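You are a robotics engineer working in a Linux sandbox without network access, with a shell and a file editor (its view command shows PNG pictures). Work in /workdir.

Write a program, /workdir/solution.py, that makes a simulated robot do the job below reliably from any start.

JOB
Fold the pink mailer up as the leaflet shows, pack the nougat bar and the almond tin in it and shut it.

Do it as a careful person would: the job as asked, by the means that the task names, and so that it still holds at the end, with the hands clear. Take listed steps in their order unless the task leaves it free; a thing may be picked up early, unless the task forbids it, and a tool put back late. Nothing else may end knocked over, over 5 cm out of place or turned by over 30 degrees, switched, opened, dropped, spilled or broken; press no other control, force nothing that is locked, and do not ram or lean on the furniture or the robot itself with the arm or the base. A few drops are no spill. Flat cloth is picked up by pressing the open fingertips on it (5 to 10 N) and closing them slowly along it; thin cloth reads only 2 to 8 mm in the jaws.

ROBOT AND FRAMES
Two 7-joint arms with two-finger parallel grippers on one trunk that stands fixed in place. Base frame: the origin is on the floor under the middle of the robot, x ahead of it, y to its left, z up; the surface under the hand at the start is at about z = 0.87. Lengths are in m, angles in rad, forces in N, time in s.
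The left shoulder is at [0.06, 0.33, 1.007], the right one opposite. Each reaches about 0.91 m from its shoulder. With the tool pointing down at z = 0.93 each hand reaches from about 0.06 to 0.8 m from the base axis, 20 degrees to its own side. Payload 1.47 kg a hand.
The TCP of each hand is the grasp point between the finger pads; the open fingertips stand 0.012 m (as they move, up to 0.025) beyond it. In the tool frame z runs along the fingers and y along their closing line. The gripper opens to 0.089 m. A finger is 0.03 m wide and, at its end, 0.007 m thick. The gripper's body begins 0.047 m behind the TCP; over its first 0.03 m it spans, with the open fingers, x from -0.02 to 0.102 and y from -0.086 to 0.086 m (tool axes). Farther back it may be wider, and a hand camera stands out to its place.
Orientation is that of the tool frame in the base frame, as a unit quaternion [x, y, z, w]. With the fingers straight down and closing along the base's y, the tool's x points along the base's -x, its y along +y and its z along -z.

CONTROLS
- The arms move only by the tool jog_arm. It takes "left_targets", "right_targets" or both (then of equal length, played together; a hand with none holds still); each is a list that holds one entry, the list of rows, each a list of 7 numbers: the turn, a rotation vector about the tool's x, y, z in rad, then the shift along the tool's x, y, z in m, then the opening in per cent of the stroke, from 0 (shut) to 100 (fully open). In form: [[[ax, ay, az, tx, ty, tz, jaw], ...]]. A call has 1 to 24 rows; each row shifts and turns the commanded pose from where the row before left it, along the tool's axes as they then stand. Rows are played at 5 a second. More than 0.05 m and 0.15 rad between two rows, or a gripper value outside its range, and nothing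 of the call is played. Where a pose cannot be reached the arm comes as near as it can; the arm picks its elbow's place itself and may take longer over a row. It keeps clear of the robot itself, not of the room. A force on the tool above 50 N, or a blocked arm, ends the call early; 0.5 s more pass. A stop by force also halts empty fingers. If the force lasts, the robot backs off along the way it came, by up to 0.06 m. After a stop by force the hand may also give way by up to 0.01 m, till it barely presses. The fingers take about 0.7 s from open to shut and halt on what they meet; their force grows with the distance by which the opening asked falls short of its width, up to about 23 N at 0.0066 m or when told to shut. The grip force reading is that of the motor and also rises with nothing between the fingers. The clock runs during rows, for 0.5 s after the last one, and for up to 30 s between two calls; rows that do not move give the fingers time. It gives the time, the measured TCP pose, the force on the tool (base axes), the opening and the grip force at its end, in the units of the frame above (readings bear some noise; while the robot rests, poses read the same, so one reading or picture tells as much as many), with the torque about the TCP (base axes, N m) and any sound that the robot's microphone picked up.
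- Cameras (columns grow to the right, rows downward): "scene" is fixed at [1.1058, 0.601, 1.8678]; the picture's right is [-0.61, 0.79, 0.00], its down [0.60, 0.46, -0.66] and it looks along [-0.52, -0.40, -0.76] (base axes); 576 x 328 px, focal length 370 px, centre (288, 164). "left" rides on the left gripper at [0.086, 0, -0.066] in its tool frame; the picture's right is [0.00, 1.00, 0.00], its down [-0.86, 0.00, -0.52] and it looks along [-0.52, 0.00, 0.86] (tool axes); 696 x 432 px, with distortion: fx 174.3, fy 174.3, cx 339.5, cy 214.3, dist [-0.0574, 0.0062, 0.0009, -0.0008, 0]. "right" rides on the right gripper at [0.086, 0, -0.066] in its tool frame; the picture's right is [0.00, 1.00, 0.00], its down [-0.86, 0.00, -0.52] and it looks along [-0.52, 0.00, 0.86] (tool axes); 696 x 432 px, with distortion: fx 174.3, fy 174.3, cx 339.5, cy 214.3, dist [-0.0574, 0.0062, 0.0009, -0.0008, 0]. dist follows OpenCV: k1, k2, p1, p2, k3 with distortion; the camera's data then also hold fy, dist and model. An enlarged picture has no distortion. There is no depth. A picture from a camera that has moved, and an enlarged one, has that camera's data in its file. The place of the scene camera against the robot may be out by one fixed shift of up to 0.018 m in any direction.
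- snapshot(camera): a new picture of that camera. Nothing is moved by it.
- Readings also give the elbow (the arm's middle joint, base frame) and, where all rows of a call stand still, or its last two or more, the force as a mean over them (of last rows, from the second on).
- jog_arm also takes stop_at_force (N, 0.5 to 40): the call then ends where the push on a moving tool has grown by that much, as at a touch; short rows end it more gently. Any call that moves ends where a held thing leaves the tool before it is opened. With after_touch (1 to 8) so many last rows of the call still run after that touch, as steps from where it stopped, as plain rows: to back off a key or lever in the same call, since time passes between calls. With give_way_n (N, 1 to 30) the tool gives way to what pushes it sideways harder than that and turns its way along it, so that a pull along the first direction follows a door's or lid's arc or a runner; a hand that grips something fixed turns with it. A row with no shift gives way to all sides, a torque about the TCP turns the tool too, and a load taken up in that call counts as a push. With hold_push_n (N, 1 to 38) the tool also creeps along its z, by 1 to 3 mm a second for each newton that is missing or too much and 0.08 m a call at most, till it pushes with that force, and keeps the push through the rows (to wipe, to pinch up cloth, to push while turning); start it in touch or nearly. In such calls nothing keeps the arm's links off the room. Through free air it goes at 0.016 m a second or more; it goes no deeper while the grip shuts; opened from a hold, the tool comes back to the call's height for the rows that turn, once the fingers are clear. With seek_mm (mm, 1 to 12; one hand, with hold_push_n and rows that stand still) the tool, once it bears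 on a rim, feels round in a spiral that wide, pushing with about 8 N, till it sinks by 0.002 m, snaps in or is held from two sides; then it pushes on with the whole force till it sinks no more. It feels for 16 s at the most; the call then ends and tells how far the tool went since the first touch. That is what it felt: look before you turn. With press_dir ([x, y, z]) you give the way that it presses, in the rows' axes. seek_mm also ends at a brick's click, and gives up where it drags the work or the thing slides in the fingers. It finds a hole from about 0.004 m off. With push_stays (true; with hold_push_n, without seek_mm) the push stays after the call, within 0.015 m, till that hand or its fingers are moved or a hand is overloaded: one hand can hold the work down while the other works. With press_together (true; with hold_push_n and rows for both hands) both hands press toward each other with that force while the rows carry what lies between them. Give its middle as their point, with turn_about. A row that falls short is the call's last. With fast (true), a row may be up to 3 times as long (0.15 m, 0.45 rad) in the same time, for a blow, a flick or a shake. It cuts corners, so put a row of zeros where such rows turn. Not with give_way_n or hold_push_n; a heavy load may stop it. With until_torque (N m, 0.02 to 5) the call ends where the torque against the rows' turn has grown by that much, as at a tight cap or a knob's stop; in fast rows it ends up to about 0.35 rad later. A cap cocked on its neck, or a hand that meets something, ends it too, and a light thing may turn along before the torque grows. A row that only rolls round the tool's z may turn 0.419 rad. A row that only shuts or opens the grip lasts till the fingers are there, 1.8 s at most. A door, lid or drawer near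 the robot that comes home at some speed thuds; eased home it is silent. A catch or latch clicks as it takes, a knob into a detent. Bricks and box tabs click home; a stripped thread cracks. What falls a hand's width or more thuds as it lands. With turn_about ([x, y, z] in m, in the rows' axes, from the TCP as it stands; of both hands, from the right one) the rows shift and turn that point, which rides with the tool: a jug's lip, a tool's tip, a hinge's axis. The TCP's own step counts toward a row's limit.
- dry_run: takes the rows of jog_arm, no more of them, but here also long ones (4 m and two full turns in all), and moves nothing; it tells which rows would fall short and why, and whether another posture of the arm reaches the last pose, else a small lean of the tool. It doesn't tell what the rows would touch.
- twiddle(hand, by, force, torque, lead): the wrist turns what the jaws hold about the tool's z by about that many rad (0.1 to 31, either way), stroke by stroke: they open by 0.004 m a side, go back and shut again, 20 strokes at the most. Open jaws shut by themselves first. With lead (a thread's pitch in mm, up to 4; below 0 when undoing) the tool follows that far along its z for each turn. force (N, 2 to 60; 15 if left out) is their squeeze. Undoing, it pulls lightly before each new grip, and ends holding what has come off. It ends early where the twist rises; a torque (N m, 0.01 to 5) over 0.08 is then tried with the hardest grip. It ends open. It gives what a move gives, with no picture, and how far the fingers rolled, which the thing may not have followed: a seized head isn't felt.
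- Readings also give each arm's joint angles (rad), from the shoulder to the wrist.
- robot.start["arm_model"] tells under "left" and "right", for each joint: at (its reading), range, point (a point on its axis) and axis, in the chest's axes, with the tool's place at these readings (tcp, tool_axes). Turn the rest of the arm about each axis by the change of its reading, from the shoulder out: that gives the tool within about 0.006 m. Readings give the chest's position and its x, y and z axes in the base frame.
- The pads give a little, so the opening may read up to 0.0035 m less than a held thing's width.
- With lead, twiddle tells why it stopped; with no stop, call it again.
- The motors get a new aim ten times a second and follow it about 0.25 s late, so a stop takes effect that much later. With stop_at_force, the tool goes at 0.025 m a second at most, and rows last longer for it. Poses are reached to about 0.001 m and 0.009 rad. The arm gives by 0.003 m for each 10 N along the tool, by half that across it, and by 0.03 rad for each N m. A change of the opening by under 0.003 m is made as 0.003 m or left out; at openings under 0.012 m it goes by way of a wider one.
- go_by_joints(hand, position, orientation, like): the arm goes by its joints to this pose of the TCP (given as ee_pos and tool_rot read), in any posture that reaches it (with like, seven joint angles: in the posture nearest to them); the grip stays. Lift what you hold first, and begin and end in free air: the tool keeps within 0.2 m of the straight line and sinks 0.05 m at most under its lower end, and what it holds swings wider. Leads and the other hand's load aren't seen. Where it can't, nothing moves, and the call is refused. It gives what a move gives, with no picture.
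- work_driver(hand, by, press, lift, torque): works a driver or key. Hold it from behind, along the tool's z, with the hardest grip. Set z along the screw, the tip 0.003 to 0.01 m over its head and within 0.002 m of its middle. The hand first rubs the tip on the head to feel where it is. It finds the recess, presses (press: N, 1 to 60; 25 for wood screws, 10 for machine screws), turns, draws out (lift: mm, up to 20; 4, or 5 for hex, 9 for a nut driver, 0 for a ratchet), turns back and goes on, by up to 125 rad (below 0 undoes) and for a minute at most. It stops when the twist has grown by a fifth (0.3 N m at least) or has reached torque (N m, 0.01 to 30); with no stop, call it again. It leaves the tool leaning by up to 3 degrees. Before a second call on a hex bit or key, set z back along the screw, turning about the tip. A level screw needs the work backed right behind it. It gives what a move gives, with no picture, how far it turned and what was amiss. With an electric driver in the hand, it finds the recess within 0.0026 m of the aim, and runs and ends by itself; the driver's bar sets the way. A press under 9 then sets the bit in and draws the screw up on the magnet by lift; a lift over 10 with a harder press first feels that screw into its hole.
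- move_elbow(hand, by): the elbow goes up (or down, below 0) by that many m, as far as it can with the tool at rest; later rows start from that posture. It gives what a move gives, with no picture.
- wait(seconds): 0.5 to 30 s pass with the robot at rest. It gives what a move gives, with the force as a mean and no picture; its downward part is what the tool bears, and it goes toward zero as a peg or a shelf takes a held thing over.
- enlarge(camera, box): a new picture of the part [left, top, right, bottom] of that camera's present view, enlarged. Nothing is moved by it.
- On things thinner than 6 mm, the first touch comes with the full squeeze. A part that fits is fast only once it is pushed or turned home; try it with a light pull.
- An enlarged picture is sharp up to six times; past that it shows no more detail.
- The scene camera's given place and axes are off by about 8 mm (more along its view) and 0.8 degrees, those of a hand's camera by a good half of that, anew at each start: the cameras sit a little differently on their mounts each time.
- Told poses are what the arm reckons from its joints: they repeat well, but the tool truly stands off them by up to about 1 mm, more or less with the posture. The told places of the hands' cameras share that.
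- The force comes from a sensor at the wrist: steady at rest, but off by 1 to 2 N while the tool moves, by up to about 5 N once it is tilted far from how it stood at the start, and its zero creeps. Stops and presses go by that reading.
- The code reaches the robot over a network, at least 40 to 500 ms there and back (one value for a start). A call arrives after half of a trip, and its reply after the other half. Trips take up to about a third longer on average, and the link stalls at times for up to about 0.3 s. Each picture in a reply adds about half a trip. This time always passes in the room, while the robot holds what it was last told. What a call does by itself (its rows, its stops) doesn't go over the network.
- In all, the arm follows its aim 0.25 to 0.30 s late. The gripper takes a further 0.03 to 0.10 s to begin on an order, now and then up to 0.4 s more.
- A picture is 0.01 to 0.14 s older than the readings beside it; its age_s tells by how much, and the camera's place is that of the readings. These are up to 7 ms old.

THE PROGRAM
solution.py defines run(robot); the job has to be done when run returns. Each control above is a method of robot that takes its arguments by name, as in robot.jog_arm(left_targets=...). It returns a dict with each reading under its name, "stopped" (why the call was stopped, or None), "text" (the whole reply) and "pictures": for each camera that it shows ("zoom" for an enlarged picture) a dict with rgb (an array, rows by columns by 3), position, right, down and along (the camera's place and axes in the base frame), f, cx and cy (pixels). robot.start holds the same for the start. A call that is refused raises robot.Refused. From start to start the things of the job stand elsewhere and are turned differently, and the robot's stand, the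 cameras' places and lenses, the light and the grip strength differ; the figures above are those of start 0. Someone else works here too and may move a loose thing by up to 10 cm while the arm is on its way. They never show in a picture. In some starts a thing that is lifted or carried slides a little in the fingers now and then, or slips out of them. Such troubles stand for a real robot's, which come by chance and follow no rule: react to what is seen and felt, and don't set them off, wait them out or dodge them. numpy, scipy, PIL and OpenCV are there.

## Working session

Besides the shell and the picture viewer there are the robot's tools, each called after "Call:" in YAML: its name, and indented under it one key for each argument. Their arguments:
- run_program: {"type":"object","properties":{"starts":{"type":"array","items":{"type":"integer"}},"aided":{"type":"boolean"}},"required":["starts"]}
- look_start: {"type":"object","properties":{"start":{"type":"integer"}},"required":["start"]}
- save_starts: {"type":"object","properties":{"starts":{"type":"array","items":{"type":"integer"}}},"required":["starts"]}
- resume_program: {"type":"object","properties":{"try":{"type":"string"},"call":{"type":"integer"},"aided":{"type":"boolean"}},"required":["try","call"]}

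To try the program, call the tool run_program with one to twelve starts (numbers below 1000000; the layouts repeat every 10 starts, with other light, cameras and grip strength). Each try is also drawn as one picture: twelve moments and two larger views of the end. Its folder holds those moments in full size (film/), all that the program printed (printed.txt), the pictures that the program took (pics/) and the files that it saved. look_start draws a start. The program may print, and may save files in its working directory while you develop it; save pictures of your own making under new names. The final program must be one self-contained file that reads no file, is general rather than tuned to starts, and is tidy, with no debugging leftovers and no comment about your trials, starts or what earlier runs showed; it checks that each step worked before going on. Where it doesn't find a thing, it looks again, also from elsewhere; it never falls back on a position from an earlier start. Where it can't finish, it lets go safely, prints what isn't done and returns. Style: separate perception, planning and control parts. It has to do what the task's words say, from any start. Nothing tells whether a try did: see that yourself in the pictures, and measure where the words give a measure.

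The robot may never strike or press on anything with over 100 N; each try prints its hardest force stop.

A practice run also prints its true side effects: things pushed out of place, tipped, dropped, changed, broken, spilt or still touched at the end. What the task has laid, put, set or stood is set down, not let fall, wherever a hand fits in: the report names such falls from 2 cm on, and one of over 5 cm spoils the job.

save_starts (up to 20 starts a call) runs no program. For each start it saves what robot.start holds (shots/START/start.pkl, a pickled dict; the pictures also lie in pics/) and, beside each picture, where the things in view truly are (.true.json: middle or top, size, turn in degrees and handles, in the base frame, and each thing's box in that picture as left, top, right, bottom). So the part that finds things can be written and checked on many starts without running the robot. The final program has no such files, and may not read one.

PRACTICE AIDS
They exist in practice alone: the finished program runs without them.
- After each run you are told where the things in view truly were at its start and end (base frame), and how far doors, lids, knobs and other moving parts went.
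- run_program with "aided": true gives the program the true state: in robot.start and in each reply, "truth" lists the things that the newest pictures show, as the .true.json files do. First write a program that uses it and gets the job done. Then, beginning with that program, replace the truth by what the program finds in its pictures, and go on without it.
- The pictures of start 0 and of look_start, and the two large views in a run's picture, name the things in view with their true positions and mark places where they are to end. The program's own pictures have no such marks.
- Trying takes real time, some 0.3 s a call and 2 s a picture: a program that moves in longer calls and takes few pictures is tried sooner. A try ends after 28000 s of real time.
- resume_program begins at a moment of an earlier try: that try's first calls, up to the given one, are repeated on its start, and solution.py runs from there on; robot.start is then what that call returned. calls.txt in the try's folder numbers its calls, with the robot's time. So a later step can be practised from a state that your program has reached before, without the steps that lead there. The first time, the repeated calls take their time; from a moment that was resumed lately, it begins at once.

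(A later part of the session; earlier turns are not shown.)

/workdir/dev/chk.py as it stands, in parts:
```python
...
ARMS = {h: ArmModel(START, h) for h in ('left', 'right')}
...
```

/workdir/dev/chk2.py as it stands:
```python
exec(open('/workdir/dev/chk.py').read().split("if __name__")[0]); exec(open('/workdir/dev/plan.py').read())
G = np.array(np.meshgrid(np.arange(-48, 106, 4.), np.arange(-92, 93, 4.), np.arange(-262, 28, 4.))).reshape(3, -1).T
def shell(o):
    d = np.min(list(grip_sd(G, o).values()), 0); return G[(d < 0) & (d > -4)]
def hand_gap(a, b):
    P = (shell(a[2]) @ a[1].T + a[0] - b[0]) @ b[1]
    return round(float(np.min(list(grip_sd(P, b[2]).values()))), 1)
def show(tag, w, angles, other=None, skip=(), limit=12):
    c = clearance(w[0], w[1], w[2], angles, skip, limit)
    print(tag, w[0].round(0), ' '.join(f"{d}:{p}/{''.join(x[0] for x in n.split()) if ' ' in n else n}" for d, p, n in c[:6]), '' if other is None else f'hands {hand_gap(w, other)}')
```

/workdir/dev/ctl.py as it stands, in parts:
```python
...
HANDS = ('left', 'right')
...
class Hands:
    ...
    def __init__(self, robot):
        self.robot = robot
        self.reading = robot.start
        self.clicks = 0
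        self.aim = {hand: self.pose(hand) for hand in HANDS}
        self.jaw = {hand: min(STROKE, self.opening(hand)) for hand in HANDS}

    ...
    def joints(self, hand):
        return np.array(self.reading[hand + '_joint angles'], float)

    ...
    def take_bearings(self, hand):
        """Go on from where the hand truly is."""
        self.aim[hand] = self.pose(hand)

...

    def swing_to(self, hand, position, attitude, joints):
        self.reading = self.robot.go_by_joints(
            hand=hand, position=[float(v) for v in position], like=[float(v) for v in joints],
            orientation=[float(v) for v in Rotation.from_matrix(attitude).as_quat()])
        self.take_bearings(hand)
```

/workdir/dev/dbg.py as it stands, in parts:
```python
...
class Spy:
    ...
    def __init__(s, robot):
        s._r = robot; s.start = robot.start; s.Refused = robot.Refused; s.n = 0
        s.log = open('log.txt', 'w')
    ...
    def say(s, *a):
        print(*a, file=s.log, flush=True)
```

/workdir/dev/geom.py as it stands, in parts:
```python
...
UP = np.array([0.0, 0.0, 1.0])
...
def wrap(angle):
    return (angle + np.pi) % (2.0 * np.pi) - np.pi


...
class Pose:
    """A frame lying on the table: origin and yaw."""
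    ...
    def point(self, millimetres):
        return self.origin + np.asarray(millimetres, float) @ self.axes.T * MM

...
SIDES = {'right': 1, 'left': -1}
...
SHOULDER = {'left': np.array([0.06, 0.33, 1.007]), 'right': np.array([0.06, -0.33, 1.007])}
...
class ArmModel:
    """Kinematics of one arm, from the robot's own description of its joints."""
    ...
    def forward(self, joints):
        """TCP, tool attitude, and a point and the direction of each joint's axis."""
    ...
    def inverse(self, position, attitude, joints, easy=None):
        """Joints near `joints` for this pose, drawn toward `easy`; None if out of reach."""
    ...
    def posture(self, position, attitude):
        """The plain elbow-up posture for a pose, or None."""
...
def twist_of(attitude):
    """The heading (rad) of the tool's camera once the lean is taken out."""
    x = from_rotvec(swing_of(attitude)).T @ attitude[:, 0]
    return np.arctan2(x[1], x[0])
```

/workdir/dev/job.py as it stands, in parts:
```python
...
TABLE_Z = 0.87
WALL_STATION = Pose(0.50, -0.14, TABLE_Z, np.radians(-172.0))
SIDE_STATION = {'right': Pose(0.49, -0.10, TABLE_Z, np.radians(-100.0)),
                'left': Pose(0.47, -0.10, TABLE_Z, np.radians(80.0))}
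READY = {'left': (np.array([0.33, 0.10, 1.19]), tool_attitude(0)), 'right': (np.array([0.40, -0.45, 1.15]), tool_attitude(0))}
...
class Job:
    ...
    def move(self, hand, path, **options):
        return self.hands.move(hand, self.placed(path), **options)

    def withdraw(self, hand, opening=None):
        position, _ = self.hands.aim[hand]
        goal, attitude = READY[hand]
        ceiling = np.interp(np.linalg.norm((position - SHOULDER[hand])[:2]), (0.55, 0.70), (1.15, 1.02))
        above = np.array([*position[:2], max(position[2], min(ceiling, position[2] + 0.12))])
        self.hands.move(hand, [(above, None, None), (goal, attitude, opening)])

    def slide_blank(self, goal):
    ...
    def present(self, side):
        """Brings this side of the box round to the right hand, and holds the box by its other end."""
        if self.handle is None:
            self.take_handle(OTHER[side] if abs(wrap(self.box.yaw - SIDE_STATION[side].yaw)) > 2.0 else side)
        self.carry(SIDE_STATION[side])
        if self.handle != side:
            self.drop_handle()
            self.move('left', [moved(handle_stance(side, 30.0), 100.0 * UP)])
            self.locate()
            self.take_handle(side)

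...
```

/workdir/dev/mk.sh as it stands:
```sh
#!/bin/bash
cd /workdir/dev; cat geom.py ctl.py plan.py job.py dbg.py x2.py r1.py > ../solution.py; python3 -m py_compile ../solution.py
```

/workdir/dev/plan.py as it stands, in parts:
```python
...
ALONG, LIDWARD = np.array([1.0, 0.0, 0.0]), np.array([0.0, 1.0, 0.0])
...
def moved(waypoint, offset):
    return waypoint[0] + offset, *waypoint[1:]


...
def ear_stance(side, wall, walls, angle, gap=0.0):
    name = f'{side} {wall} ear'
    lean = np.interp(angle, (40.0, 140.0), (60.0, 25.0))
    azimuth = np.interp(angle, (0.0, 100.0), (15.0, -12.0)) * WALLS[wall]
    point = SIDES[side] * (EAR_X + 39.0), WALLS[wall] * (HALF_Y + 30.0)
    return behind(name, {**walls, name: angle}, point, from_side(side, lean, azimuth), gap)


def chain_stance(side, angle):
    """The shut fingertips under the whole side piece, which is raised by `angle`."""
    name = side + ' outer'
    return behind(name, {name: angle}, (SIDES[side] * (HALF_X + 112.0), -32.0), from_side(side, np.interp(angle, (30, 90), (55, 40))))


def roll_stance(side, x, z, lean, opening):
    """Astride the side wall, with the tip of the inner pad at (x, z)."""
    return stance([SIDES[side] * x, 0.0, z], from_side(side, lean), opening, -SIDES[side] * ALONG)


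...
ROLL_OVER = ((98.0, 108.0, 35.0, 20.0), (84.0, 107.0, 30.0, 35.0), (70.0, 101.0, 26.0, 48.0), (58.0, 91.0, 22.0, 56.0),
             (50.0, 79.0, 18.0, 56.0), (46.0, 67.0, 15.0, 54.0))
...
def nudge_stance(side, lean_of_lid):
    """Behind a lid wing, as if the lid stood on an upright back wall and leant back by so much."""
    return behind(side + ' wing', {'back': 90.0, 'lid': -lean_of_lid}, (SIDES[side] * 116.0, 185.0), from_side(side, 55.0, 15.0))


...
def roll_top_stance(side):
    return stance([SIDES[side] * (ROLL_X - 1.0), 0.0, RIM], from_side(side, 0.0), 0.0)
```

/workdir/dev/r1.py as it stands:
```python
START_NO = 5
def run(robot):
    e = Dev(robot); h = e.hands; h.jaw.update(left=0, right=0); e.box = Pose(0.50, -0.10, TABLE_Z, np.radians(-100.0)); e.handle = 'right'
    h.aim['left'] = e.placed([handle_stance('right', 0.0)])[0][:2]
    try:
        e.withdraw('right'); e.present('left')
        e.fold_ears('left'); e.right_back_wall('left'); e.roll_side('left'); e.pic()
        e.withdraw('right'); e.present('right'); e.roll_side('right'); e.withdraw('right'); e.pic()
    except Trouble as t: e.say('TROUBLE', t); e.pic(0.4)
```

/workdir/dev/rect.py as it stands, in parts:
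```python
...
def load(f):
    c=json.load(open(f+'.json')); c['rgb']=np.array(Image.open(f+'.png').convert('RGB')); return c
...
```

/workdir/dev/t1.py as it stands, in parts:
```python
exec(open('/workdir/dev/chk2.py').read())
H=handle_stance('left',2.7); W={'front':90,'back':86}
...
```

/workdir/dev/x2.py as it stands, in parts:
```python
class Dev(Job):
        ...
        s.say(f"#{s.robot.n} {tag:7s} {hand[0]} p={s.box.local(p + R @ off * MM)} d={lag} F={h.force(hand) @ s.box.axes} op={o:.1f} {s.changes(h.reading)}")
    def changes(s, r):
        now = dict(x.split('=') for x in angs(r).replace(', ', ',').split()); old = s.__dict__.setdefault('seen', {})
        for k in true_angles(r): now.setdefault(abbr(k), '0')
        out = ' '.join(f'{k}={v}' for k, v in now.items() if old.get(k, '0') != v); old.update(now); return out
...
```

Call:
resume_program:
  try: "021_start5"
  call: 96
  aided: true

```text
start 5: the program ran to its end; ended at 275 s after 13 calls; force stops 0; side effects: gift mailer front is still touched; picture: runs/027_start5/film.png
truly, at the start (base frame, m): pink mailer middle [0.554, 0.05, 0.871], turned 154.0 degrees; nougat bar middle [0.573, -0.273, 0.879], turned -9.0 degrees; pink mailer inside top [0.552, 0.047, 0.873], turned 154.0 degrees; almond tin middle [0.632, 0.357, 0.88], turned 90.0 degrees; mailer leaflet middle [0.422, 0.569, 1.003], turned 81.0 degrees; pink mailer right lid wing middle [0.387, -0.063, 0.871], turned to 0.0 degrees (shut 90.0, open 0.0); pink mailer lid middle [0.478, -0.107, 0.871], turned to 0.0 degrees (shut 90.0, open 0.0); pink mailer tuck flap middle [0.442, -0.181, 0.871], turned to 0.0 degrees (shut 90.0, open 0.0); pink mailer right back ear middle [0.417, 0.02, 0.871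], turned to 0.0 degrees (shut 90.0, open 0.0); pink mailer back wall middle [0.515, -0.029, 0.871], turned to -0.0 degrees (shut 90.0, open 0.0); pink mailer left lid wing middle [0.568, -0.151, 0.871], turned to 0.0 degrees (shut 90.0, open 0.0); pink mailer right outer wall middle [0.446, 0.103, 0.871], turned to 0.0 degrees (shut 90.0, open 0.0); pink mailer right wall top middle [0.415, 0.118, 0.871], turned to -0.0 degrees (shut 90.0, open 0.0); pink mailer right inner wall middle [0.384, 0.133, 0.871], turned to -0.0 degrees (shut 90.0, open 0.0); pink mailer left back ear middle [0.615, -0.076, 0.871], turned to 0.0 degrees (shut 90.0, open 0.0); pink mailer right front ear middle [0.493, 0.176, 0.871], turned to 0.0 degrees (shut 90.0, open 0.0)
truly, at the end (base frame, m): pink mailer middle [0.471, -0.099, 0.872], turned 81.0 degrees; nougat bar middle [0.64, -0.539, 0.879], turned -20.0 degrees; pink mailer inside top [0.467, -0.099, 0.873], turned 81.0 degrees; almond tin middle [0.632, 0.357, 0.88], turned 90.0 degrees; pink mailer right front ear middle [0.516, -0.023, 0.902], turned to 95.2 degrees (shut 90.0, open 0.0); pink mailer front wall middle [0.527, -0.109, 0.903], turned to 89.9 degrees (shut 90.0, open 0.0); pink mailer left back ear middle [0.381, -0.193, 0.899], turned to -28.1 degrees (shut 90.0, open 0.0); pink mailer right back ear middle [0.448, -0.009, 0.906], turned to 89.2 degrees (shut 90.0, open 0.0); pink mailer right outer wall middle [0.491, 0.019, 0.872], turned to 0.0 degrees (shut 90.0, open 0.0); pink mailer left lid wing middle [0.349, -0.181, 0.973], turned to 0.2 degrees (shut 90.0, open 0.0); pink mailer right wall top middle [0.496, 0.053, 0.872], turned to 0.2 degrees (shut 90.0, open 0.0); pink mailer back wall middle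 [0.409, -0.089, 0.903], turned to 79.5 degrees (shut 90.0, open 0.0); pink mailer left inner wall middle [0.44, -0.286, 0.872], turned to 0.0 degrees (shut 90.0, open 0.0); pink mailer left wall top middle [0.445, -0.252, 0.872], turned to -0.0 degrees (shut 90.0, open 0.0); pink mailer left outer wall middle [0.451, -0.218, 0.872], turned to 0.2 degrees (shut 90.0, open 0.0); pink mailer right inner wall middle [0.502, 0.087, 0.872], turned to 0.0 degrees (shut 90.0, open 0.0)
truly, parts that move: pink mailer right lid wing turns from 90 (shut) to 0 (open) degrees: 0 at the start, 0 to 0.3 on the way, 0.3 at the end; pink mailer lid turns from 90 (shut) to 0 (open) degrees: 0 at the start, -33.3 to 0 on the way, -33.3 at the end; pink mailer tuck flap turns from 90 (shut) to 0 (open) degrees: 0 at the start, 0 to 16.7 on the way, 16.7 at the end; pink mailer right back ear turns from 90 (shut) to 0 (open) degrees: 0 at the start, 0 to 89.3 on the way, 89.2 at the end; pink mailer back wall turns from 90 (shut) to 0 (open) degrees: -0 at the start, -0 to 79.7 on the way, 79.5 at the end; pink mailer left lid wing turns from 90 (shut) to 0 (open) degrees: 0 at the start, 0 to 0.2 on the way, 0.2 at the end; pink mailer right outer wall turns from 90 (shut) to 0 (open) degrees: 0 at the start, 0 to 0 on the way, 0 at the end; pink mailer right wall top turns from 90 (shut) to 0 (open) degrees: -0 at the start, -0 to 0.2 on the way, 0.2 at the end
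```

```bash
cd /workdir; d=$(ls -d runs/*|tail -1); echo $d; cat $d/log.txt | cut -c1-200 | head -70
```

```text
runs/027_start5
#4 carried l p=[-51.8 -57.   31.9] d=[ 0.2 -0.6  0.1] F=[0.2 1.2 1.2] op=2.8 back=80 front=90 LBE=-28 LFE=-12 lid=-33 RBE=89 RFE=95 box=[0.47,-0.099,0.872],80,0
#6 left it l p=[-52.  -55.4 131. ] d=[ 0.1  1.2 -1. ] F=[-0.2  0.8 -0.2] op=24.0 front=87 tuck=17 box=[0.471,-0.099,0.871],80,0
#8 look back=80 front=87 LFE=-12 lid=-33 RBE=89 RFE=95 tuck=17 box=[0.471, -0.099, 0.871],80,0 80.6
#11 handle  l p=[ 51.7 -56.8  31.7] d=[-0.3 -0.3 -0.1] F=[0.4 0.7 0.1] op=2.8 back=79 front=90 box=[0.471,-0.099,0.872],81,0
  !! #12 jog_arm right hand out of reach, approached as far as the arm can: row 15 (row 15: the arm would meet the robot's body; short by 0.019 m and 0.0 rad)
TROUBLE a pose was out of reach
#13 pic back=80
```

```bash
cd /workdir/dev; python3 - <<'E'
s=open('job.py').read()
s=s.replace("""        self.hands.move(hand, [(above, None, None), (goal, attitude, opening)])
""","""        self.hands.move(hand, [(above, None, None), (goal, attitude, opening)]); self.arm(hand)
        self.hands.raise_elbow(hand); self.arm(hand)
""")
s=s.replace("'left': Pose(0.47, -0.10, TABLE_Z, np.radians(80.0))}","'left': Pose(0.50, -0.10, TABLE_Z, np.radians(100.0))}")
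s=s.replace("abs(wrap(self.box.yaw - SIDE_STATION[side].yaw)) > 2.0","abs(wrap(self.box.yaw - SIDE_STATION[side].yaw)) > 2.0")
open('job.py','w').write(s)
s=open('ctl.py').read()
s+='''
    def raise_elbow(self, hand):
        """Brings the elbow back up, from wherever leaning the tool has swung it."""
        if abs(self.joints(hand)[2]) > 0.4:
            self.reading = self.robot.move_elbow(hand=hand, by=0.3)
'''
open('ctl.py','w').write(s)
s=open('x2.py').read()
s=s.replace("    def changes(s, r):","""    def arm(s, hand):
        s.say('   arm', hand, s.hands.joints(hand), np.array(s.hands.reading[hand + '_elbow']) * 100)
    def changes(s, r):""")
open('x2.py','w').write(s)
s=open('r1.py').read()
s=s.replace("e.say('TROUBLE', t);","e.say('TROUBLE', t); e.arm('left'); e.arm('right');")
open('r1.py','w').write(s)
E
./mk.sh; python3 - <<'E'
import pickle
s=pickle.load(open('/workdir/shots/5/start.pkl','rb'))
print(s['arm_model']['right']['range'])
E
```

```text
[[-3.05433, 3.05433], [-2.02458, 2.05949], [-3.05433, 3.05433], [-0.05236, 3.15905], [-3.05433, 3.05433], [-1.65806, 3.10669], [-3.05433, 3.05433]]
```

Call:
resume_program:
  try: "021_start5"
  call: 96
  aided: true

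```text
start 5: the program ran to its end; ended at 260 s after 8 calls; force stops 0; side effects: none; picture: runs/028_start5/film.png
truly, at the start (base frame, m): pink mailer middle [0.554, 0.05, 0.871], turned 154.0 degrees; nougat bar middle [0.573, -0.273, 0.879], turned -9.0 degrees; pink mailer inside top [0.552, 0.047, 0.873], turned 154.0 degrees; almond tin middle [0.632, 0.357, 0.88], turned 90.0 degrees; mailer leaflet middle [0.422, 0.569, 1.003], turned 81.0 degrees; pink mailer right lid wing middle [0.387, -0.063, 0.871], turned to 0.0 degrees (shut 90.0, open 0.0); pink mailer lid middle [0.478, -0.107, 0.871], turned to 0.0 degrees (shut 90.0, open 0.0); pink mailer tuck flap middle [0.442, -0.181, 0.871], turned to 0.0 degrees (shut 90.0, open 0.0); pink mailer right back ear middle [0.417, 0.02, 0.871], turned to 0.0 degrees (shut 90.0, open 0.0); pink mailer back wall middle [0.515, -0.029, 0.871], turned to -0.0 degrees (shut 90.0, open 0.0); pink mailer left lid wing middle [0.568, -0.151, 0.871], turned to 0.0 degrees (shut 90.0, open 0.0); pink mailer right outer wall middle [0.446, 0.103, 0.871], turned to 0.0 degrees (shut 90.0, open 0.0); pink mailer right wall top middle [0.415, 0.118, 0.871], turned to -0.0 degrees (shut 90.0, open 0.0); pink mailer right inner wall middle [0.384, 0.133, 0.871], turned to -0.0 degrees (shut 90.0, open 0.0); pink mailer left back ear middle [0.615, -0.076, 0.871], turned to 0.0 degrees (shut 90.0, open 0.0); pink mailer right front ear middle [0.493, 0.176, 0.871], turned to 0.0 degrees (shut 90.0, open 0.0)
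truly, at the end (base frame, m): pink mailer middle [0.5, -0.099, 0.871], turned 100.0 degrees; nougat bar middle [0.64, -0.539, 0.879], turned -20.0 degrees; pink mailer inside top [0.496, -0.1, 0.873], turned 100.0 degrees; almond tin middle [0.632, 0.357, 0.88], turned 90.0 degrees; pink mailer front wall middle [0.557, -0.089, 0.903], turned to 86.8 degrees (shut 90.0, open 0.0); pink mailer left front ear middle [0.581, -0.196, 0.901], turned to -11.9 degrees (shut 90.0, open 0.0); pink mailer left outer wall middle [0.521, -0.217, 0.872], turned to 0.2 degrees (shut 90.0, open 0.0); pink mailer back wall middle [0.439, -0.11, 0.903], turned to 79.7 degrees (shut 90.0, open 0.0); pink mailer right front ear middle [0.519, -0.012, 0.903], turned to 95.2 degrees (shut 90.0, open 0.0); pink mailer left wall top middle [0.527, -0.252, 0.872], turned to -0.0 degrees (shut 90.0, open 0.0); pink mailer left back ear middle [0.446, -0.217, 0.899], turned to -28.0 degrees (shut 90.0, open 0.0); pink mailer left lid wing middle [0.413, -0.216, 0.974], turned to 0.2 degrees (shut 90.0, open 0.0); pink mailer lid middle [0.396, -0.117, 0.973], turned to -33.2 degrees (shut 90.0, open 0.0); pink mailer left inner wall middle [0.533, -0.285, 0.872], turned to 0.0 degrees (shut 90.0, open 0.0); pink mailer right back ear middle [0.449, -0.021, 0.906], turned to 89.2 degrees (shut 90.0, open 0.0); pink mailer right outer wall middle [0.479, 0.019, 0.872], turned to 0.1 degrees (shut 90.0, open 0.0)
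truly, parts that move: pink mailer right lid wing turns from 90 (shut) to 0 (open) degrees: 0 at the start, 0 to 0.3 on the way, 0.3 at the end; pink mailer lid turns from 90 (shut) to 0 (open) degrees: 0 at the start, -33.2 to 0 on the way, -33.2 at the end; pink mailer tuck flap turns from 90 (shut) to 0 (open) degrees: 0 at the start, 0 to 0 on the way, 0 at the end; pink mailer right back ear turns from 90 (shut) to 0 (open) degrees: 0 at the start, 0 to 89.3 on the way, 89.2 at the end; pink mailer back wall turns from 90 (shut) to 0 (open) degrees: -0 at the start, -0 to 79.7 on the way, 79.7 at the end; pink mailer left lid wing turns from 90 (shut) to 0 (open) degrees: 0 at the start, 0 to 0.2 on the way, 0.2 at the end; pink mailer right outer wall turns from 90 (shut) to 0 (open) degrees: 0 at the start, 0 to 0.1 on the way, 0.1 at the end; pink mailer right wall top turns from 90 (shut) to 0 (open) degrees: -0 at the start, -0 to 0.2 on the way, 0.2 at the end
```

```bash
cd /workdir; d=$(ls -d runs/*|tail -1); echo $d; cat $d/log.txt | cut -c1-200 | head -70
```

```text
runs/028_start5
   arm right [ 1.9  0.5 -2.5  1.9  0.3  1.7 -0.6] [  5.5 -23.1 128.8]
  !! #3 move_elbow right hand out of reach, approached as far as the arm can: row 1
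   arm right [ 2.2  0.4 -2.7  1.9  0.2  1.6 -0.5] [  3.9 -25.5 129.4]
#5 carried l p=[-52.1 -56.4  31.6] d=[-0.1  0.1 -0.2] F=[0.5 0.6 1.6] op=2.8 back=80 front=90 LBE=-28 LFE=-12 lid=-33 RBE=89 RFE=95 box=[0.5,-0.099,0.872],100,0
  !! #7 jog_arm left hand out of reach, approached as far as the arm can: row 3 (row 3: the arm is stretched; short by 0.017 m and 0.0 rad)
TROUBLE a pose was out of reach
   arm left [ 0.6  1.1  0.5  0.4 -0.5  1.7 -0.6] [ 26.9  14.2 110.6]
   arm right [ 2.2  0.4 -2.7  1.9  0.2  1.7 -0.5] [  3.9 -25.4 129.4]
#8 pic front=87 box=[0.5,-0.099,0.871],100,0
```

```bash
cd /workdir/dev; python3 - <<'E'
s=open('job.py').read()
s=s.replace("self.hands.raise_elbow(hand); self.arm(hand)","self.hands.untwist(hand); self.arm(hand)")
s=s.replace("'left': Pose(0.50, -0.10, TABLE_Z, np.radians(100.0))}","'left': Pose(0.50, -0.05, TABLE_Z, np.radians(100.0))}")
s=s.replace("{'right': Pose(0.49, -0.10,","{'right': Pose(0.50, -0.07,")
open('job.py','w').write(s)
s=open('ctl.py').read()
s=s[:s.index("    def swing_to")]+'''    def untwist(self, hand):
        """Brings the arm back to its plain posture, from wherever leaning the tool has swung it."""
        position, attitude = self.aim[hand]
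        plain = self.models[hand].posture(position, attitude)
        if plain is not None and np.abs(plain - self.joints(hand)).max() > 0.6:
            self.reading = self.robot.go_by_joints(
                hand=hand, position=position.tolist(), like=plain.tolist(),
                orientation=Rotation.from_matrix(attitude).as_quat().tolist())
            self.take_bearings(hand)
'''
s=s.replace("""        self.clicks = 0
""","""        self.clicks = 0
        self.models = {hand: ArmModel(robot.start, hand) for hand in HANDS}
""")
open('ctl.py','w').write(s)
s=open('dbg.py').read()
s=s.replace("s._r = robot; s.start = robot.start;","s._r = robot; s.start = dict(robot.start); s.start.setdefault('arm_model', pickle.load(open('/workdir/shots/%d/start.pkl' % (START_NO % 20), 'rb'))['arm_model']);")
open('dbg.py','w').write(s)
E
./mk.sh
```

```text
(no output)
```

Call:
resume_program:
  try: "021_start5"
  call: 96
  aided: true

```text
start 5: the program ran to its end; ended at 437 s after 83 calls; force stops 0; side effects: gift mailer front is still touched; picture: runs/029_start5/film.png
truly, at the start (base frame, m): pink mailer middle [0.554, 0.05, 0.871], turned 154.0 degrees; nougat bar middle [0.573, -0.273, 0.879], turned -9.0 degrees; pink mailer inside top [0.552, 0.047, 0.873], turned 154.0 degrees; almond tin middle [0.632, 0.357, 0.88], turned 90.0 degrees; mailer leaflet middle [0.422, 0.569, 1.003], turned 81.0 degrees; pink mailer right lid wing middle [0.387, -0.063, 0.871], turned to 0.0 degrees (shut 90.0, open 0.0); pink mailer lid middle [0.478, -0.107, 0.871], turned to 0.0 degrees (shut 90.0, open 0.0); pink mailer tuck flap middle [0.442, -0.181, 0.871], turned to 0.0 degrees (shut 90.0, open 0.0); pink mailer right back ear middle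 [0.417, 0.02, 0.871], turned to 0.0 degrees (shut 90.0, open 0.0); pink mailer back wall middle [0.515, -0.029, 0.871], turned to -0.0 degrees (shut 90.0, open 0.0); pink mailer left lid wing middle [0.568, -0.151, 0.871], turned to 0.0 degrees (shut 90.0, open 0.0); pink mailer right outer wall middle [0.446, 0.103, 0.871], turned to 0.0 degrees (shut 90.0, open 0.0); pink mailer right wall top middle [0.415, 0.118, 0.871], turned to -0.0 degrees (shut 90.0, open 0.0); pink mailer right inner wall middle [0.384, 0.133, 0.871], turned to -0.0 degrees (shut 90.0, open 0.0); pink mailer left back ear middle [0.615, -0.076, 0.871], turned to 0.0 degrees (shut 90.0, open 0.0); pink mailer right front ear middle [0.493, 0.176, 0.871], turned to 0.0 degrees (shut 90.0, open 0.0)
truly, at the end (base frame, m): pink mailer middle [0.503, -0.069, 0.872], turned -100.0 degrees; nougat bar middle [0.64, -0.539, 0.879], turned -20.0 degrees; pink mailer inside top [0.507, -0.07, 0.873], turned -100.0 degrees; almond tin middle [0.632, 0.357, 0.88], turned 90.0 degrees; pink mailer left front ear middle [0.486, 0.02, 0.902], turned to 89.1 degrees (shut 90.0, open 0.0); pink mailer front wall middle [0.447, -0.059, 0.903], turned to 89.8 degrees (shut 90.0, open 0.0); pink mailer left inner wall middle [0.52, 0.031, 0.944], turned to 39.1 degrees (shut 90.0, open 0.0); pink mailer left outer wall middle [0.521, 0.038, 0.896], turned to 49.8 degrees (shut 90.0, open 0.0); pink mailer left wall top middle [0.525, 0.057, 0.923], turned to 56.2 degrees (shut 90.0, open 0.0); pink mailer left back ear middle [0.55, 0.01, 0.903], turned to 89.2 degrees (shut 90.0, open 0.0); pink mailer back wall middle [0.56, -0.079, 0.903], turned to 88.0 degrees (shut 90.0, open 0.0); pink mailer right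 front ear middle [0.458, -0.148, 0.902], turned to 89.5 degrees (shut 90.0, open 0.0); pink mailer right inner wall middle [0.489, -0.149, 0.904], turned to 87.5 degrees (shut 90.0, open 0.0); pink mailer right wall top middle [0.489, -0.153, 0.935], turned to 91.9 degrees (shut 90.0, open 0.0); pink mailer right outer wall middle [0.488, -0.156, 0.904], turned to 89.6 degrees (shut 90.0, open 0.0); pink mailer left lid wing middle [0.609, 0.015, 0.98], turned to 1.3 degrees (shut 90.0, open 0.0)
truly, parts that move: pink mailer right lid wing turns from 90 (shut) to 0 (open) degrees: 0 at the start, 0 to 0.3 on the way, 0.3 at the end; pink mailer lid turns from 90 (shut) to 0 (open) degrees: 0 at the start, -33.8 to 0 on the way, -33.6 at the end; pink mailer tuck flap turns from 90 (shut) to 0 (open) degrees: 0 at the start, 0 to 16.7 on the way, 16.7 at the end; pink mailer right back ear turns from 90 (shut) to 0 (open) degrees: 0 at the start, 0 to 90.8 on the way, 89.5 at the end; pink mailer back wall turns from 90 (shut) to 0 (open) degrees: -0 at the start, -0 to 92.4 on the way, 88 at the end; pink mailer left lid wing turns from 90 (shut) to 0 (open) degrees: 0 at the start, 0 to 2.7 on the way, 1.3 at the end; pink mailer right outer wall turns from 90 (shut) to 0 (open) degrees: 0 at the start, 0 to 90.5 on the way, 89.6 at the end; pink mailer right wall top turns from 90 (shut) to 0 (open) degrees: -0 at the start, -0 to 92.9 on the way, 91.9 at the end
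```

```bash
cd /workdir; d=$(ls -d runs/*|tail -1); echo $d; cat $d/log.txt | cut -c1-200 | head -70
```

```text
runs/029_start5
   arm right [ 2.   0.5 -2.5  1.9  0.3  1.7 -0.6] [  5.3 -23.3 128.8]
   arm right [-0.3 -0.4 -0.   1.9 -0.   1.6 -0.3] [  1.  -31.3 130. ]
#5 carried l p=[-51.8 -56.4  31.8] d=[0.2 0.  0. ] F=[0.2 0.6 1. ] op=2.8 back=80 front=90 LBE=-28 LFE=-12 lid=-33 RBE=89 RFE=95 box=[0.5,-0.049,0.871],100,0
#7 left it l p=[-51.8 -56.7 131.7] d=[ 0.2 -0.3 -0.3] F=[ 0.5  0.5 -0.6] op=24.0 front=87 tuck=17
#9 look back=80 front=87 LFE=-12 lid=-33 RBE=89 RFE=95 tuck=17 box=[0.5, -0.049, 0.871],100,0 100.2
#12 handle  l p=[ 52.1 -56.7  32.1] d=[ 0.1 -0.2  0.3] F=[0.4 0.5 1.5] op=2.8 front=90 box=[0.5,-0.048,0.872],100,0
#14 ear     r p=[-52.9  31.6  35. ] d=[0.3 0.9 0.7] F=[-0.5 -0.4  0.5] op=0.0 back=75 LBE=152 lid=-34 box=[0.499,-0.048,0.871],100,0
#16 off     r p=[-104.6   25.7   35.6] d=[1.2 0.6 0.7] F=[0.2 0.2 0.1] op=0.0 back=74 LBE=90 box=[0.5,-0.048,0.872],100,0
#19 ear     r p=[-51.7 -26.   32.2] d=[1.8 1.3 0.9] F=[-0.5  1.   0.2] op=0.0 LBE=89 LFE=157
#21 off     r p=[-104.3  -21.3   32. ] d=[1.3 0.4 0.6] F=[0.9 0.4 0.2] op=0.0 back=75 LFE=92
#24 nudged  r p=[-115.9   91.1  123.5] d=[0.  0.6 0.1] F=[0.2 0.8 0.1] op=0.0 back=92 front=92 LW=3 lid=-29 box=[0.5,-0.049,0.874],100,2
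#26 off     r p=[-184.7  118.6   92.5] d=[ 1.3 -0.3  0.3] F=[0.3 0.5 0.1] op=0.0 back=89 front=90 LW=1 lid=-31 box=[0.5,-0.048,0.872],100,0
#29 under   r p=[-199.9  -32.    14.2] d=[ 1.1 -0.   1. ] F=[ 0.1  0.3 -0.1] op=0.0 back=87 front=83 RI=1 RO=4 RT=1 box=[0.5,-0.047,0.893],100,10
#30 pic 
#31 down    l p=[ 51.5 -57.2  31.7] d=[-0.5 -0.7  2.9] F=[1.4 1.3 5.3] op=2.8 back=86 front=90 LI=5 LO=12 LT=6 RO=1 box=[0.501,-0.049,0.872],100,0
#32 raised  r p=[-94.  -31.5 114.6] d=[0.9 0.5 1.2] F=[-0.7  0.2  0. ] op=0.0 LI=6 LO=84 LT=7
#33 over    r p=[-71.4   0.8  61.9] d=[0.5 0.8 2.1] F=[-0.6 -0.1  2. ] op=52.8 LBE=90 LI=12 LO=90 LT=75 lid=-32 box=[0.501,-0.049,0.871],100,0
#38 in      r p=[-78.2  -0.9  29.6] d=[ 0.7 -0.7  3.6] F=[0.8 1.6 5.9] op=21.2 LFE=91 LI=62 LT=98 box=[0.501,-0.048,0.872],100,0 RO=0
#40 squeeze r p=[-80.6  -1.2  29.4] d=[ 4.  -1.   8.1] F=[ 5.1  3.9 12.5] op=20.4 LBE=89 LFE=90 LI=68 LO=89 LT=95 box=[0.502,-0.049,0.872],101,0
#41 dragged r p=[-80.5  -1.4  29.2] d=[0. 0. 0.] F=[ 2.2 11.3 28.3] op=20.4 LI=69 LT=94
#42 opened  r p=[-80.3  -0.9  30.1] d=[0.1 0.5 0.5] F=[0.9 0.8 1.3] op=30.4 LFE=89 LI=66 LT=90 box=[0.501,-0.049,0.872],100,0
#45 above   r p=[-84.2  -0.1  68.9] d=[-0.2 -0.2 -0.6] F=[-0.3  0.6  0.7] op=0.0 LBE=88 LI=47 LO=48 LT=70 box=[0.501,-0.048,0.872],100,0
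#46 pressed r p=[-82.6  -1.6  65.7] d=[0. 0. 0.] F=[-1.4  9.9 24.1] op=0.0 LBE=92 LI=52 LO=50 LT=67
#48 locked  r p=[-83.6  -0.6  87.8] d=[ 0.   0.  -0.4] F=[-0.4  0.8  0.6] op=0.0 front=89 LBE=89 LI=40 LT=59 box=[0.501,-0.048,0.873],100,1
#49 pic 
   arm right [ 0.1 -0.4 -0.3  1.9 -0.1  1.6 -0.2] [ -0.2 -35.  129.7]
   arm right [ 0.1 -0.4 -0.3  1.9 -0.1  1.6 -0.2] [ -0.2 -35.  129.7]
#52 carried l p=[ 52.1 -55.6  34.7] d=[0.1 0.9 2.9] F=[-0.2 -0.4 -0.1] op=2.8 back=84 front=88 LI=39 lid=-33 box=[0.501,-0.07,0.873],-100,2
#54 left it l p=[ 51.9 -55.5 134.6] d=[-0.1  1.   2.6] F=[-0.5 -0.4 -0.4] op=24.0 front=87 box=[0.501,-0.07,0.871],-100,0
#56 look back=84 front=87 LBE=89 LFE=89 LI=39 LO=50 LT=56 LW=1 lid=-33 RBE=89 RFE=95 tuck=17 box=[0.501, -0.07, 0.871],-100,0 -100.0
#59 handle  l p=[-51.7 -56.   35.3] d=[0.3 0.4 3.5] F=[-0.4 -0.6  0.5] op=2.8 back=83 front=90 LT=56 lid=-34 box=[0.502,-0.069,0.872],-100,0
#63 under   r p=[201.5 -31.5  12.8] d=[ 0.5  0.6 -0.4] F=[ 0.3 -0.4  0.1] op=0.0 back=82 front=81 box=[0.502,-0.069,0.891],-100,11
#64 pic 
#65 down    l p=[-51.8 -54.9  35.2] d=[0.2 1.5 6.4] F=[-1.5 -1.8  5.5] op=2.8 front=90 RI=6 RO=11 RT=6 box=[0.503,-0.069,0.872],-100,0
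#66 raised  r p=[ 95.7 -32.2 113.9] d=[ 0.8 -0.3  0.5] F=[ 0.5 -0.   0.4] op=0.0 RO=83 RT=7 box=[0.503,-0.07,0.872],-100,0
#67 over    r p=[72.5  0.6 60.6] d=[0.5 0.5 0.6] F=[ 1.3 -0.1  3.2] op=54.0 RBE=91 RI=20 RO=90 RT=70 box=[0.504,-0.069,0.871],-100,0
#71 in      r p=[79.2  0.6 27. ] d=[0.2 0.6 1. ] F=[-2.3 -0.7  3.1] op=20.8 back=84 RBE=89 RFE=91 RI=72 RO=89 RT=91 box=[0.503,-0.07,0.871],-100,0
#73 squeeze r p=[81.3  0.6 27.1] d=[-3.1  0.6  5.8] F=[-5.4 -2.5 10.5] op=18.4 RFE=89 RI=83 RT=84 box=[0.503,-0.071,0.871],-100,0
#74 dragged r p=[81.4  0.7 27.1] d=[0. 0. 0.] F=[ -4.8 -10.   28.3] op=18.0 RI=85 RT=83
#75 opened  r p=[82.4  0.6 28. ] d=[ 1.2 -0.1  0.6] F=[ 0.5 -0.2  0.7] op=29.6 RBE=90 RFE=90 RI=104 RO=90 RT=75 box=[0.504,-0.07,0.872],-100,0
#78 above   r p=[83.8  0.6 69.7] d=[-0.1  0.5  0.2] F=[ 0.3 -0.5  0.7] op=0.0 RT=76
  !! #79 jog_arm heard: click, click
#79 pressed r p=[82.2  1.1 65.1] d=[0. 0. 0.] F=[ 0.2 -8.9 24.3] op=0.0 RI=88 RT=93 box=[0.504,-0.07,0.871],-100,0
#81 locked  r p=[84.   0.4 90.7] d=[-0.   0.1 -0.1] F=[ 0.3 -0.4  0.5] op=0.0 RT=92 box=[0.503,-0.069,0.872],-100,0
  !! #82 jog_arm right hand out of reach, approached as far as the arm can: row 7 (row 7: the arm would meet the robot's body; short by 0.008 m and 0.07 rad)
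TROUBLE a pose was out of reach
   arm left [ 0.3  0.2  0.5  1.9 -0.1  1.   2.2] [ 16.1  27.8 128.2]
   arm right [-2.2 -1.6  0.5  1.6  1.5  2.7  3.1] [ 25.1 -10.6 105.3]
#83 pic back=88
```

```bash
cd /workdir; for r in 022 024 025; do echo == $r; cat runs/${r}_start5/log.txt | cut -c1-210 | sed 's/ M=\[[^]]*\]//; s/back=.*lid=-[0-9]*//; s/box=.*//' | tail -22; done; sed -n '/^def run/,$p' runs/022_start5/solution.py
```

```text
== 022
#1 low     r p=[82.3  1.1 21.4] d=[-2.4  0.9  3.4] F=[-5.  -0.2 11.5] op=16.8  RBE=89 RFE=90 RI=94 RO=89 RT=76 
#2 squeeze r p=[85.   1.1 20.7] d=[0.1 1.1 3.2] F=[-0.6 -1.1  9.5] op=9.2  RBE=90 RFE=90 RI=109 RO=90 RT=71 
#3 z14     r p=[85.   1.1 20.6] d=[0.1 1.1 7.1] F=[-0.2 -3.9 17.2] op=9.2  RBE=90 RFE=90 RI=109 RO=90 RT=71 
#4 z10     r p=[84.9  1.2 20.5] d=[ 0.   1.2 11. ] F=[ 0.1 -6.5 24.6] op=9.2  RBE=90 RFE=90 RI=108 RO=90 RT=72 
#5 z6      r p=[84.6  1.6 19.5] d=[-0.2  1.4 14. ] F=[-0.4 -6.9 30.3] op=9.2  RBE=90 RFE=90 RI=105 RO=90 RT=75 
#6 z3      r p=[84.9  2.2 16.7] d=[ 0.1  2.  14.2] F=[ 0.2 -6.1 30.6] op=9.6  RBE=90 RFE=90 RI=102 RO=90 RT=78 
#7 opened  r p=[85.9 -0.4  3.7] d=[ 1.  -0.3 -2.4] F=[-0.  -0.4  0.3] op=30.4  RBE=90 RFE=90 RI=102 RO=90 RT=77 
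#9 up      r p=[85.7 -0.3 97.6] d=[ 0.9 -0.2 -2.5] F=[ 0.  -0.3  0.1] op=30.4  RBE=90 RFE=90 RI=102 RO=90 RT=77 
#10 pic  RBE=90 RFE=90 RI=102 RO=90 RT=77 
== 024
#1 behind  r p=[115.3 155.9  68.8] d=[-0.6  0.9  0. ] F=[ 0.2 -0.3 -0.2] op=0.0  RBE=89 RFE=95 tuck=17 
#2 to92    r p=[115.1 104.  110.9] d=[-0.8  0.3 -0.3] F=[-0.2 -0.1 -0.4] op=0.0  RBE=89 RFE=95 RW=1 tuck=17 
#3 off     r p=[115.  155.1  68.6] d=[-0.9  0.  -0.2] F=[-0.1  0.1 -0.3] op=0.0  RBE=89 RFE=95 RW=1 tuck=17 
#4 10s     r p=[115.1 155.1  68.5] d=[-0.8  0.  -0.3] F=[-0.2 -0.1 -0.2] op=0.0  RBE=89 RFE=95 RW=1 tuck=17 
#5 to102   r p=[115.7  84.8 117.1] d=[-0.2  0.3 -0.5] F=[ 0.1  0.3 -0.6] op=0.0  RBE=89 RFE=95 RW=4 tuck=17 
#6 off     r p=[114.9 154.6  69.2] d=[-1.1 -0.4  0.4] F=[-0.3 -0.1 -0.1] op=0.0  RBE=89 RFE=95 RW=2 tuck=17 
#7 10s     r p=[115.  154.6  69.2] d=[-1.  -0.5  0.4] F=[-0.2 -0.2 -0. ] op=0.0  RBE=89 RFE=95 RW=1 tuck=17 
#9 to102   r p=[115.9  84.7 117.4] d=[-0.   0.3 -0.2] F=[-0.3  0.4 -0.2] op=0.0  RBE=89 RFE=95 RW=4 tuck=17 
#10 off     r p=[115.9 154.4  69. ] d=[-0.  -0.6  0.2] F=[-0.2 -0.2 -0.1] op=0.0  RBE=89 RFE=95 RW=1 tuck=17 
#11 10s     r p=[115.9 154.3  69.1] d=[ 0.  -0.7  0.3] F=[-0.2 -0.3  0. ] op=0.0  RBE=89 RFE=95 RW=1 tuck=17 
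#13 to115   r p=[115.9  57.1 121.3] d=[-0.  -0.3  0.4] F=[-0.3  1.  -0.6] op=0.0  RBE=89 RFE=95 RW=10 
#14 off     r p=[115.6 154.4  69. ] d=[-0.3 -0.7  0.2] F=[-0.3 -0.5  0. ] op=0.0  RBE=89 RFE=95 RW=2 
#15 10s     r p=[115.7 154.4  69.1] d=[-0.2 -0.7  0.3] F=[-0.1 -0.5  0. ] op=0.0  RBE=89 RFE=95 RW=1 
#17 lift    l p=[-52.1 -56.2  89.3] d=[-0.1  0.2 -0.5] F=[-0.  -0.7 -0.5] op=2.8  RBE=89 RFE=95 RW=1 tuck=17 
#19 down    l p=[-51.3 -56.   31.6] d=[ 0.7  0.4 -0.2] F=[-0.4 -0.2  0.7] op=2.8  RBE=89 RFE=95 RW=1 
#21 open    l p=[-51.3 -56.   31.4] d=[ 0.5  0.5 -0.6] F=[-0.2 -0.7 -0.2] op=30.0  RBE=89 RFE=95 RW=1 
== 025
  !! #62 jog_arm stops so far: 3, the hardest at 56 N
  !! #63 jog_arm stops so far: 3, the hardest at 56 N
#63 in      r p=[54.5  4.4 80.6] d=[-19.9   4.4  54.1] F=[10.3  0.7 22.2] op=22.4  RBE=89 RFE=95 
  !! #64 jog_arm stops so far: 3, the hardest at 56 N
  !! #65 jog_arm stops so far: 3, the hardest at 56 N
#65 squeeze r p=[57.9  4.9 76.7] d=[-22.8   5.   54.3] F=[ 6.6 -0.2 23.8] op=0.0  RBE=89 RFE=95 
  !! #66 jog_arm stops so far: 3, the hardest at 56 N
#66 dragged r p=[56.8  5.3 66.3] d=[0. 0. 0.] F=[ 7.7  0.3 24. ] op=0.0  RBE=89 RFE=95 
  !! #67 jog_arm stops so far: 3, the hardest at 56 N
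#67 opened  r p=[56.6  5.1 65.5] d=[-0.  -0.3 -0.4] F=[ 8.1  0.5 23.8] op=30.0  RBE=89 RFE=95 
  !! #68 jog_arm stops so far: 3, the hardest at 56 N
  !! #69 jog_arm right hand out of reach, approached as far as the arm can: row 1 (row 1: the arm would meet the other arm; short by 0.005 m and 0.035 rad) | stops so far: 3, the hardest at 56 N
  !! #70 jog_arm stops so far: 3, the hardest at 56 N
#70 above   r p=[62.   3.8 70.3] d=[-18.8   3.8   0.6] F=[ 7.5  0.9 23.5] op=0.0  RBE=89 RFE=95 
  !! #71 jog_arm stops so far: 3, the hardest at 56 N
#71 pressed r p=[61.7  4.7 66.2] d=[0. 0. 0.] F=[ 8.   0.4 26.2] op=0.0  RBE=89 RFE=95 
  !! #72 jog_arm stops so far: 3, the hardest at 56 N
  !! #73 jog_arm stops so far: 3, the hardest at 56 N
#73 locked  r p=[61.1  1.8 96.6] d=[0.3 0.6 0.7] F=[7.9 1.6 9.1] op=0.0  RBE=89 RFE=95 
  !! #74 jog_arm right hand out of reach, approached as far as the arm can: row 8 (row 8: joint 7 at its end (1 is at the shoulder); short by 0.012 m and 0.122 rad) | stops so far: 3, the hardest at 56 N
  !! #75 jog_arm right hand out of reach, approached as far as the arm can: row 1 (row 1: joint 7 at its end (1 is at the shoulder); short by 0.013 m and 0.122 rad) | stops so far: 3, the hardest at 56 N
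#76 pic  RBE=89 RFE=95 tuck=17 
def run(robot):
    e = Dev(robot); h = e.hands; h.jaw.update(left=0, right=14); e.box = SIDE_STATION['right']
    h.aim['left'] = e.placed([moved(handle_stance('left', 0.0), -3*UP)])[0][:2]
    side='right'
    def at(z, o): return stance([84.85, 0.0, z], from_side(side, 0.0), o)
    h.brush(side, e.placed([at(18, 14)]), speed=0.03, dwell=2); e.note(side, 'low')
    e.move(side, [at(18, 0)], dwell=5); e.note(side, 'squeeze')
    for z in (14, 10, 6, 3):
        e.move(side, [at(z, 0)], speed=0.02, dwell=3); e.note(side, f'z{z}')
    e.move(side, [at(6, 30)], dwell=5); e.note(side, 'opened')
    e.move(side, [at(100, 30)], dwell=1); h.rest(5); e.note(side, 'up'); e.pic(0.1, (85,0,30))
```

```bash
cd /workdir/dev
cat > kk.py <<'E'
exec(open('/workdir/dev/chk2.py').read())
def plain(hand, p, R, seed=None):
    A = ARMS[hand]; lim = A.limits.copy(); A.limits = lim.copy(); A.limits[6] = [-9, 9]
    w = p - 0.2 * R[:, 2] - A.points[0]; b = np.arctan2(w[1], w[0])
    q = seed if seed is not None else np.array([b, 0.2, 0, 1.5, 0, 1.4, wrap(b - twist_of(R))])
    A.limits[2] = [-0.0501, 0.0501]
    q = A.inverse(p, R, q); 
    if q is None:
        q = np.array([b, 0.2, 0, 1.5, 0, 1.4, wrap(b - twist_of(R))])
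        for _ in range(4):
            r = A.inverse(p, R, q + np.random.randn(7) * 0.2)
            if r is not None: q = r; break
        else: q = None
    A.limits = lim
    if q is None: return None, None
    pts = A.forward(q)[2]
    return q, np.linalg.norm(pts[5] - SHOULDER[hand])
def report(hand, box, named):
    q = None; out = []
    for tag, w in named:
        q, d = plain(hand, box.point(w[0]), box.axes @ w[1], q)
        out.append(f'{tag}:X' if q is None else f'{tag}:{np.degrees(q[6]):.0f}/{d*100:.0f}')
    print(f'{box.origin[:2]} {np.degrees(box.yaw):.0f}', ' '.join(out))
E
cat > t2.py <<'E'
exec(open('/workdir/dev/kk.py').read())
W={'front':90,'back':84}
def seq(side):
    s=SIDES[side]
    return [('top',roll_top_stance(side)),('r3',roll_stance(side,*ROLL_OVER[3])),('r0',roll_stance(side,*ROLL_OVER[0])),('c90',chain_stance(side,90)),('c45',chain_stance(side,45)),('c14',moved(chain_stance(side,14.5),45*s*ALONG)),
      ('f0',moved(ear_stance(side,'front',W,0,48),40*s*ALONG)),('f80',ear_stance(side,'front',W,80)),('f160',ear_stance(side,'front',W,160)),
      ('b160',ear_stance(side,'back',W,160)),('b80',ear_stance(side,'back',W,80)),('b0',moved(ear_stance(side,'back',W,0,48),40*s*ALONG)),('n',moved(nudge_stance(side,75),60*s*ALONG))]
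for x,y,a in ((.5,-.07,-100),(.5,-.05,-115),(.54,-.05,-120),(.56,-.05,-130),(.44,-.07,-60),(.42,-.07,-45),(.40,-.1,-30)):
    report('right',Pose(x,y,.87,np.radians(a)),seq('right'))
report('right',Pose(.5,-.05,.87,np.radians(100)),seq('left'))
E
python3 t2.py
```

```text
[ 0.5  -0.07] -100 top:-147/43 r3:-171/39 r0:-188/38 c90:-190/35 c45:-215/33 c14:-231/33 f0:-220/17 f80:-213/35 f160:-186/38 b160:-164/38 b80:-207/35 b0:-223/52 n:-218/52
[ 0.5  -0.05] -115 top:-128/43 r3:-149/35 r0:-168/32 c90:-169/29 c45:-201/23 c14:-224/21 f0:X f80:-204/28 f160:-167/35 b160:-141/35 b80:-199/29 b0:-225/42 n:-218/42
[ 0.54 -0.05] -120 top:-125/45 r3:-144/38 r0:-163/34 c90:-165/31 c45:-199/24 c14:-221/20 f0:-236/17 f80:-203/30 f160:-162/37 b160:-135/38 b80:-198/31 b0:-224/42 n:-215/42
[ 0.56 -0.05] -130 top:-114/46 r3:-129/38 r0:-148/32 c90:-148/30 c45:-189/21 c14:-211/15 f0:X f80:-199/30 f160:-149/37 b160:-118/37 b80:-197/31 b0:-224/37 n:-214/37
[ 0.44 -0.07] -60 top:174/43 r3:154/46 r0:146/49 c90:143/47 c45:132/51 c14:127/56 f0:123/41 f80:131/48 f160:142/43 b160:162/44 b80:140/48 b0:X n:X
[ 0.42 -0.07] -45 top:161/44 r3:144/48 r0:138/53 c90:135/51 c45:129/57 c14:127/63 f0:122/48 f80:126/53 f160:132/46 b160:153/46 b80:135/52 b0:X n:X
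[ 0.4 -0.1] -30 top:145/43 r3:131/49 r0:128/55 c90:125/55 c45:124/62 c14:X f0:119/56 f80:118/56 f160:120/47 b160:141/47 b80:128/55 b0:X n:X
[ 0.5  -0.05] 100 top:13/46 r3:-8/45 r0:-20/46 c90:-21/49 c45:-37/50 c14:-45/52 f0:-34/63 f80:-32/44 f160:-1/44 b160:-21/43 b80:-39/44 b0:-52/31 n:-43/32
```

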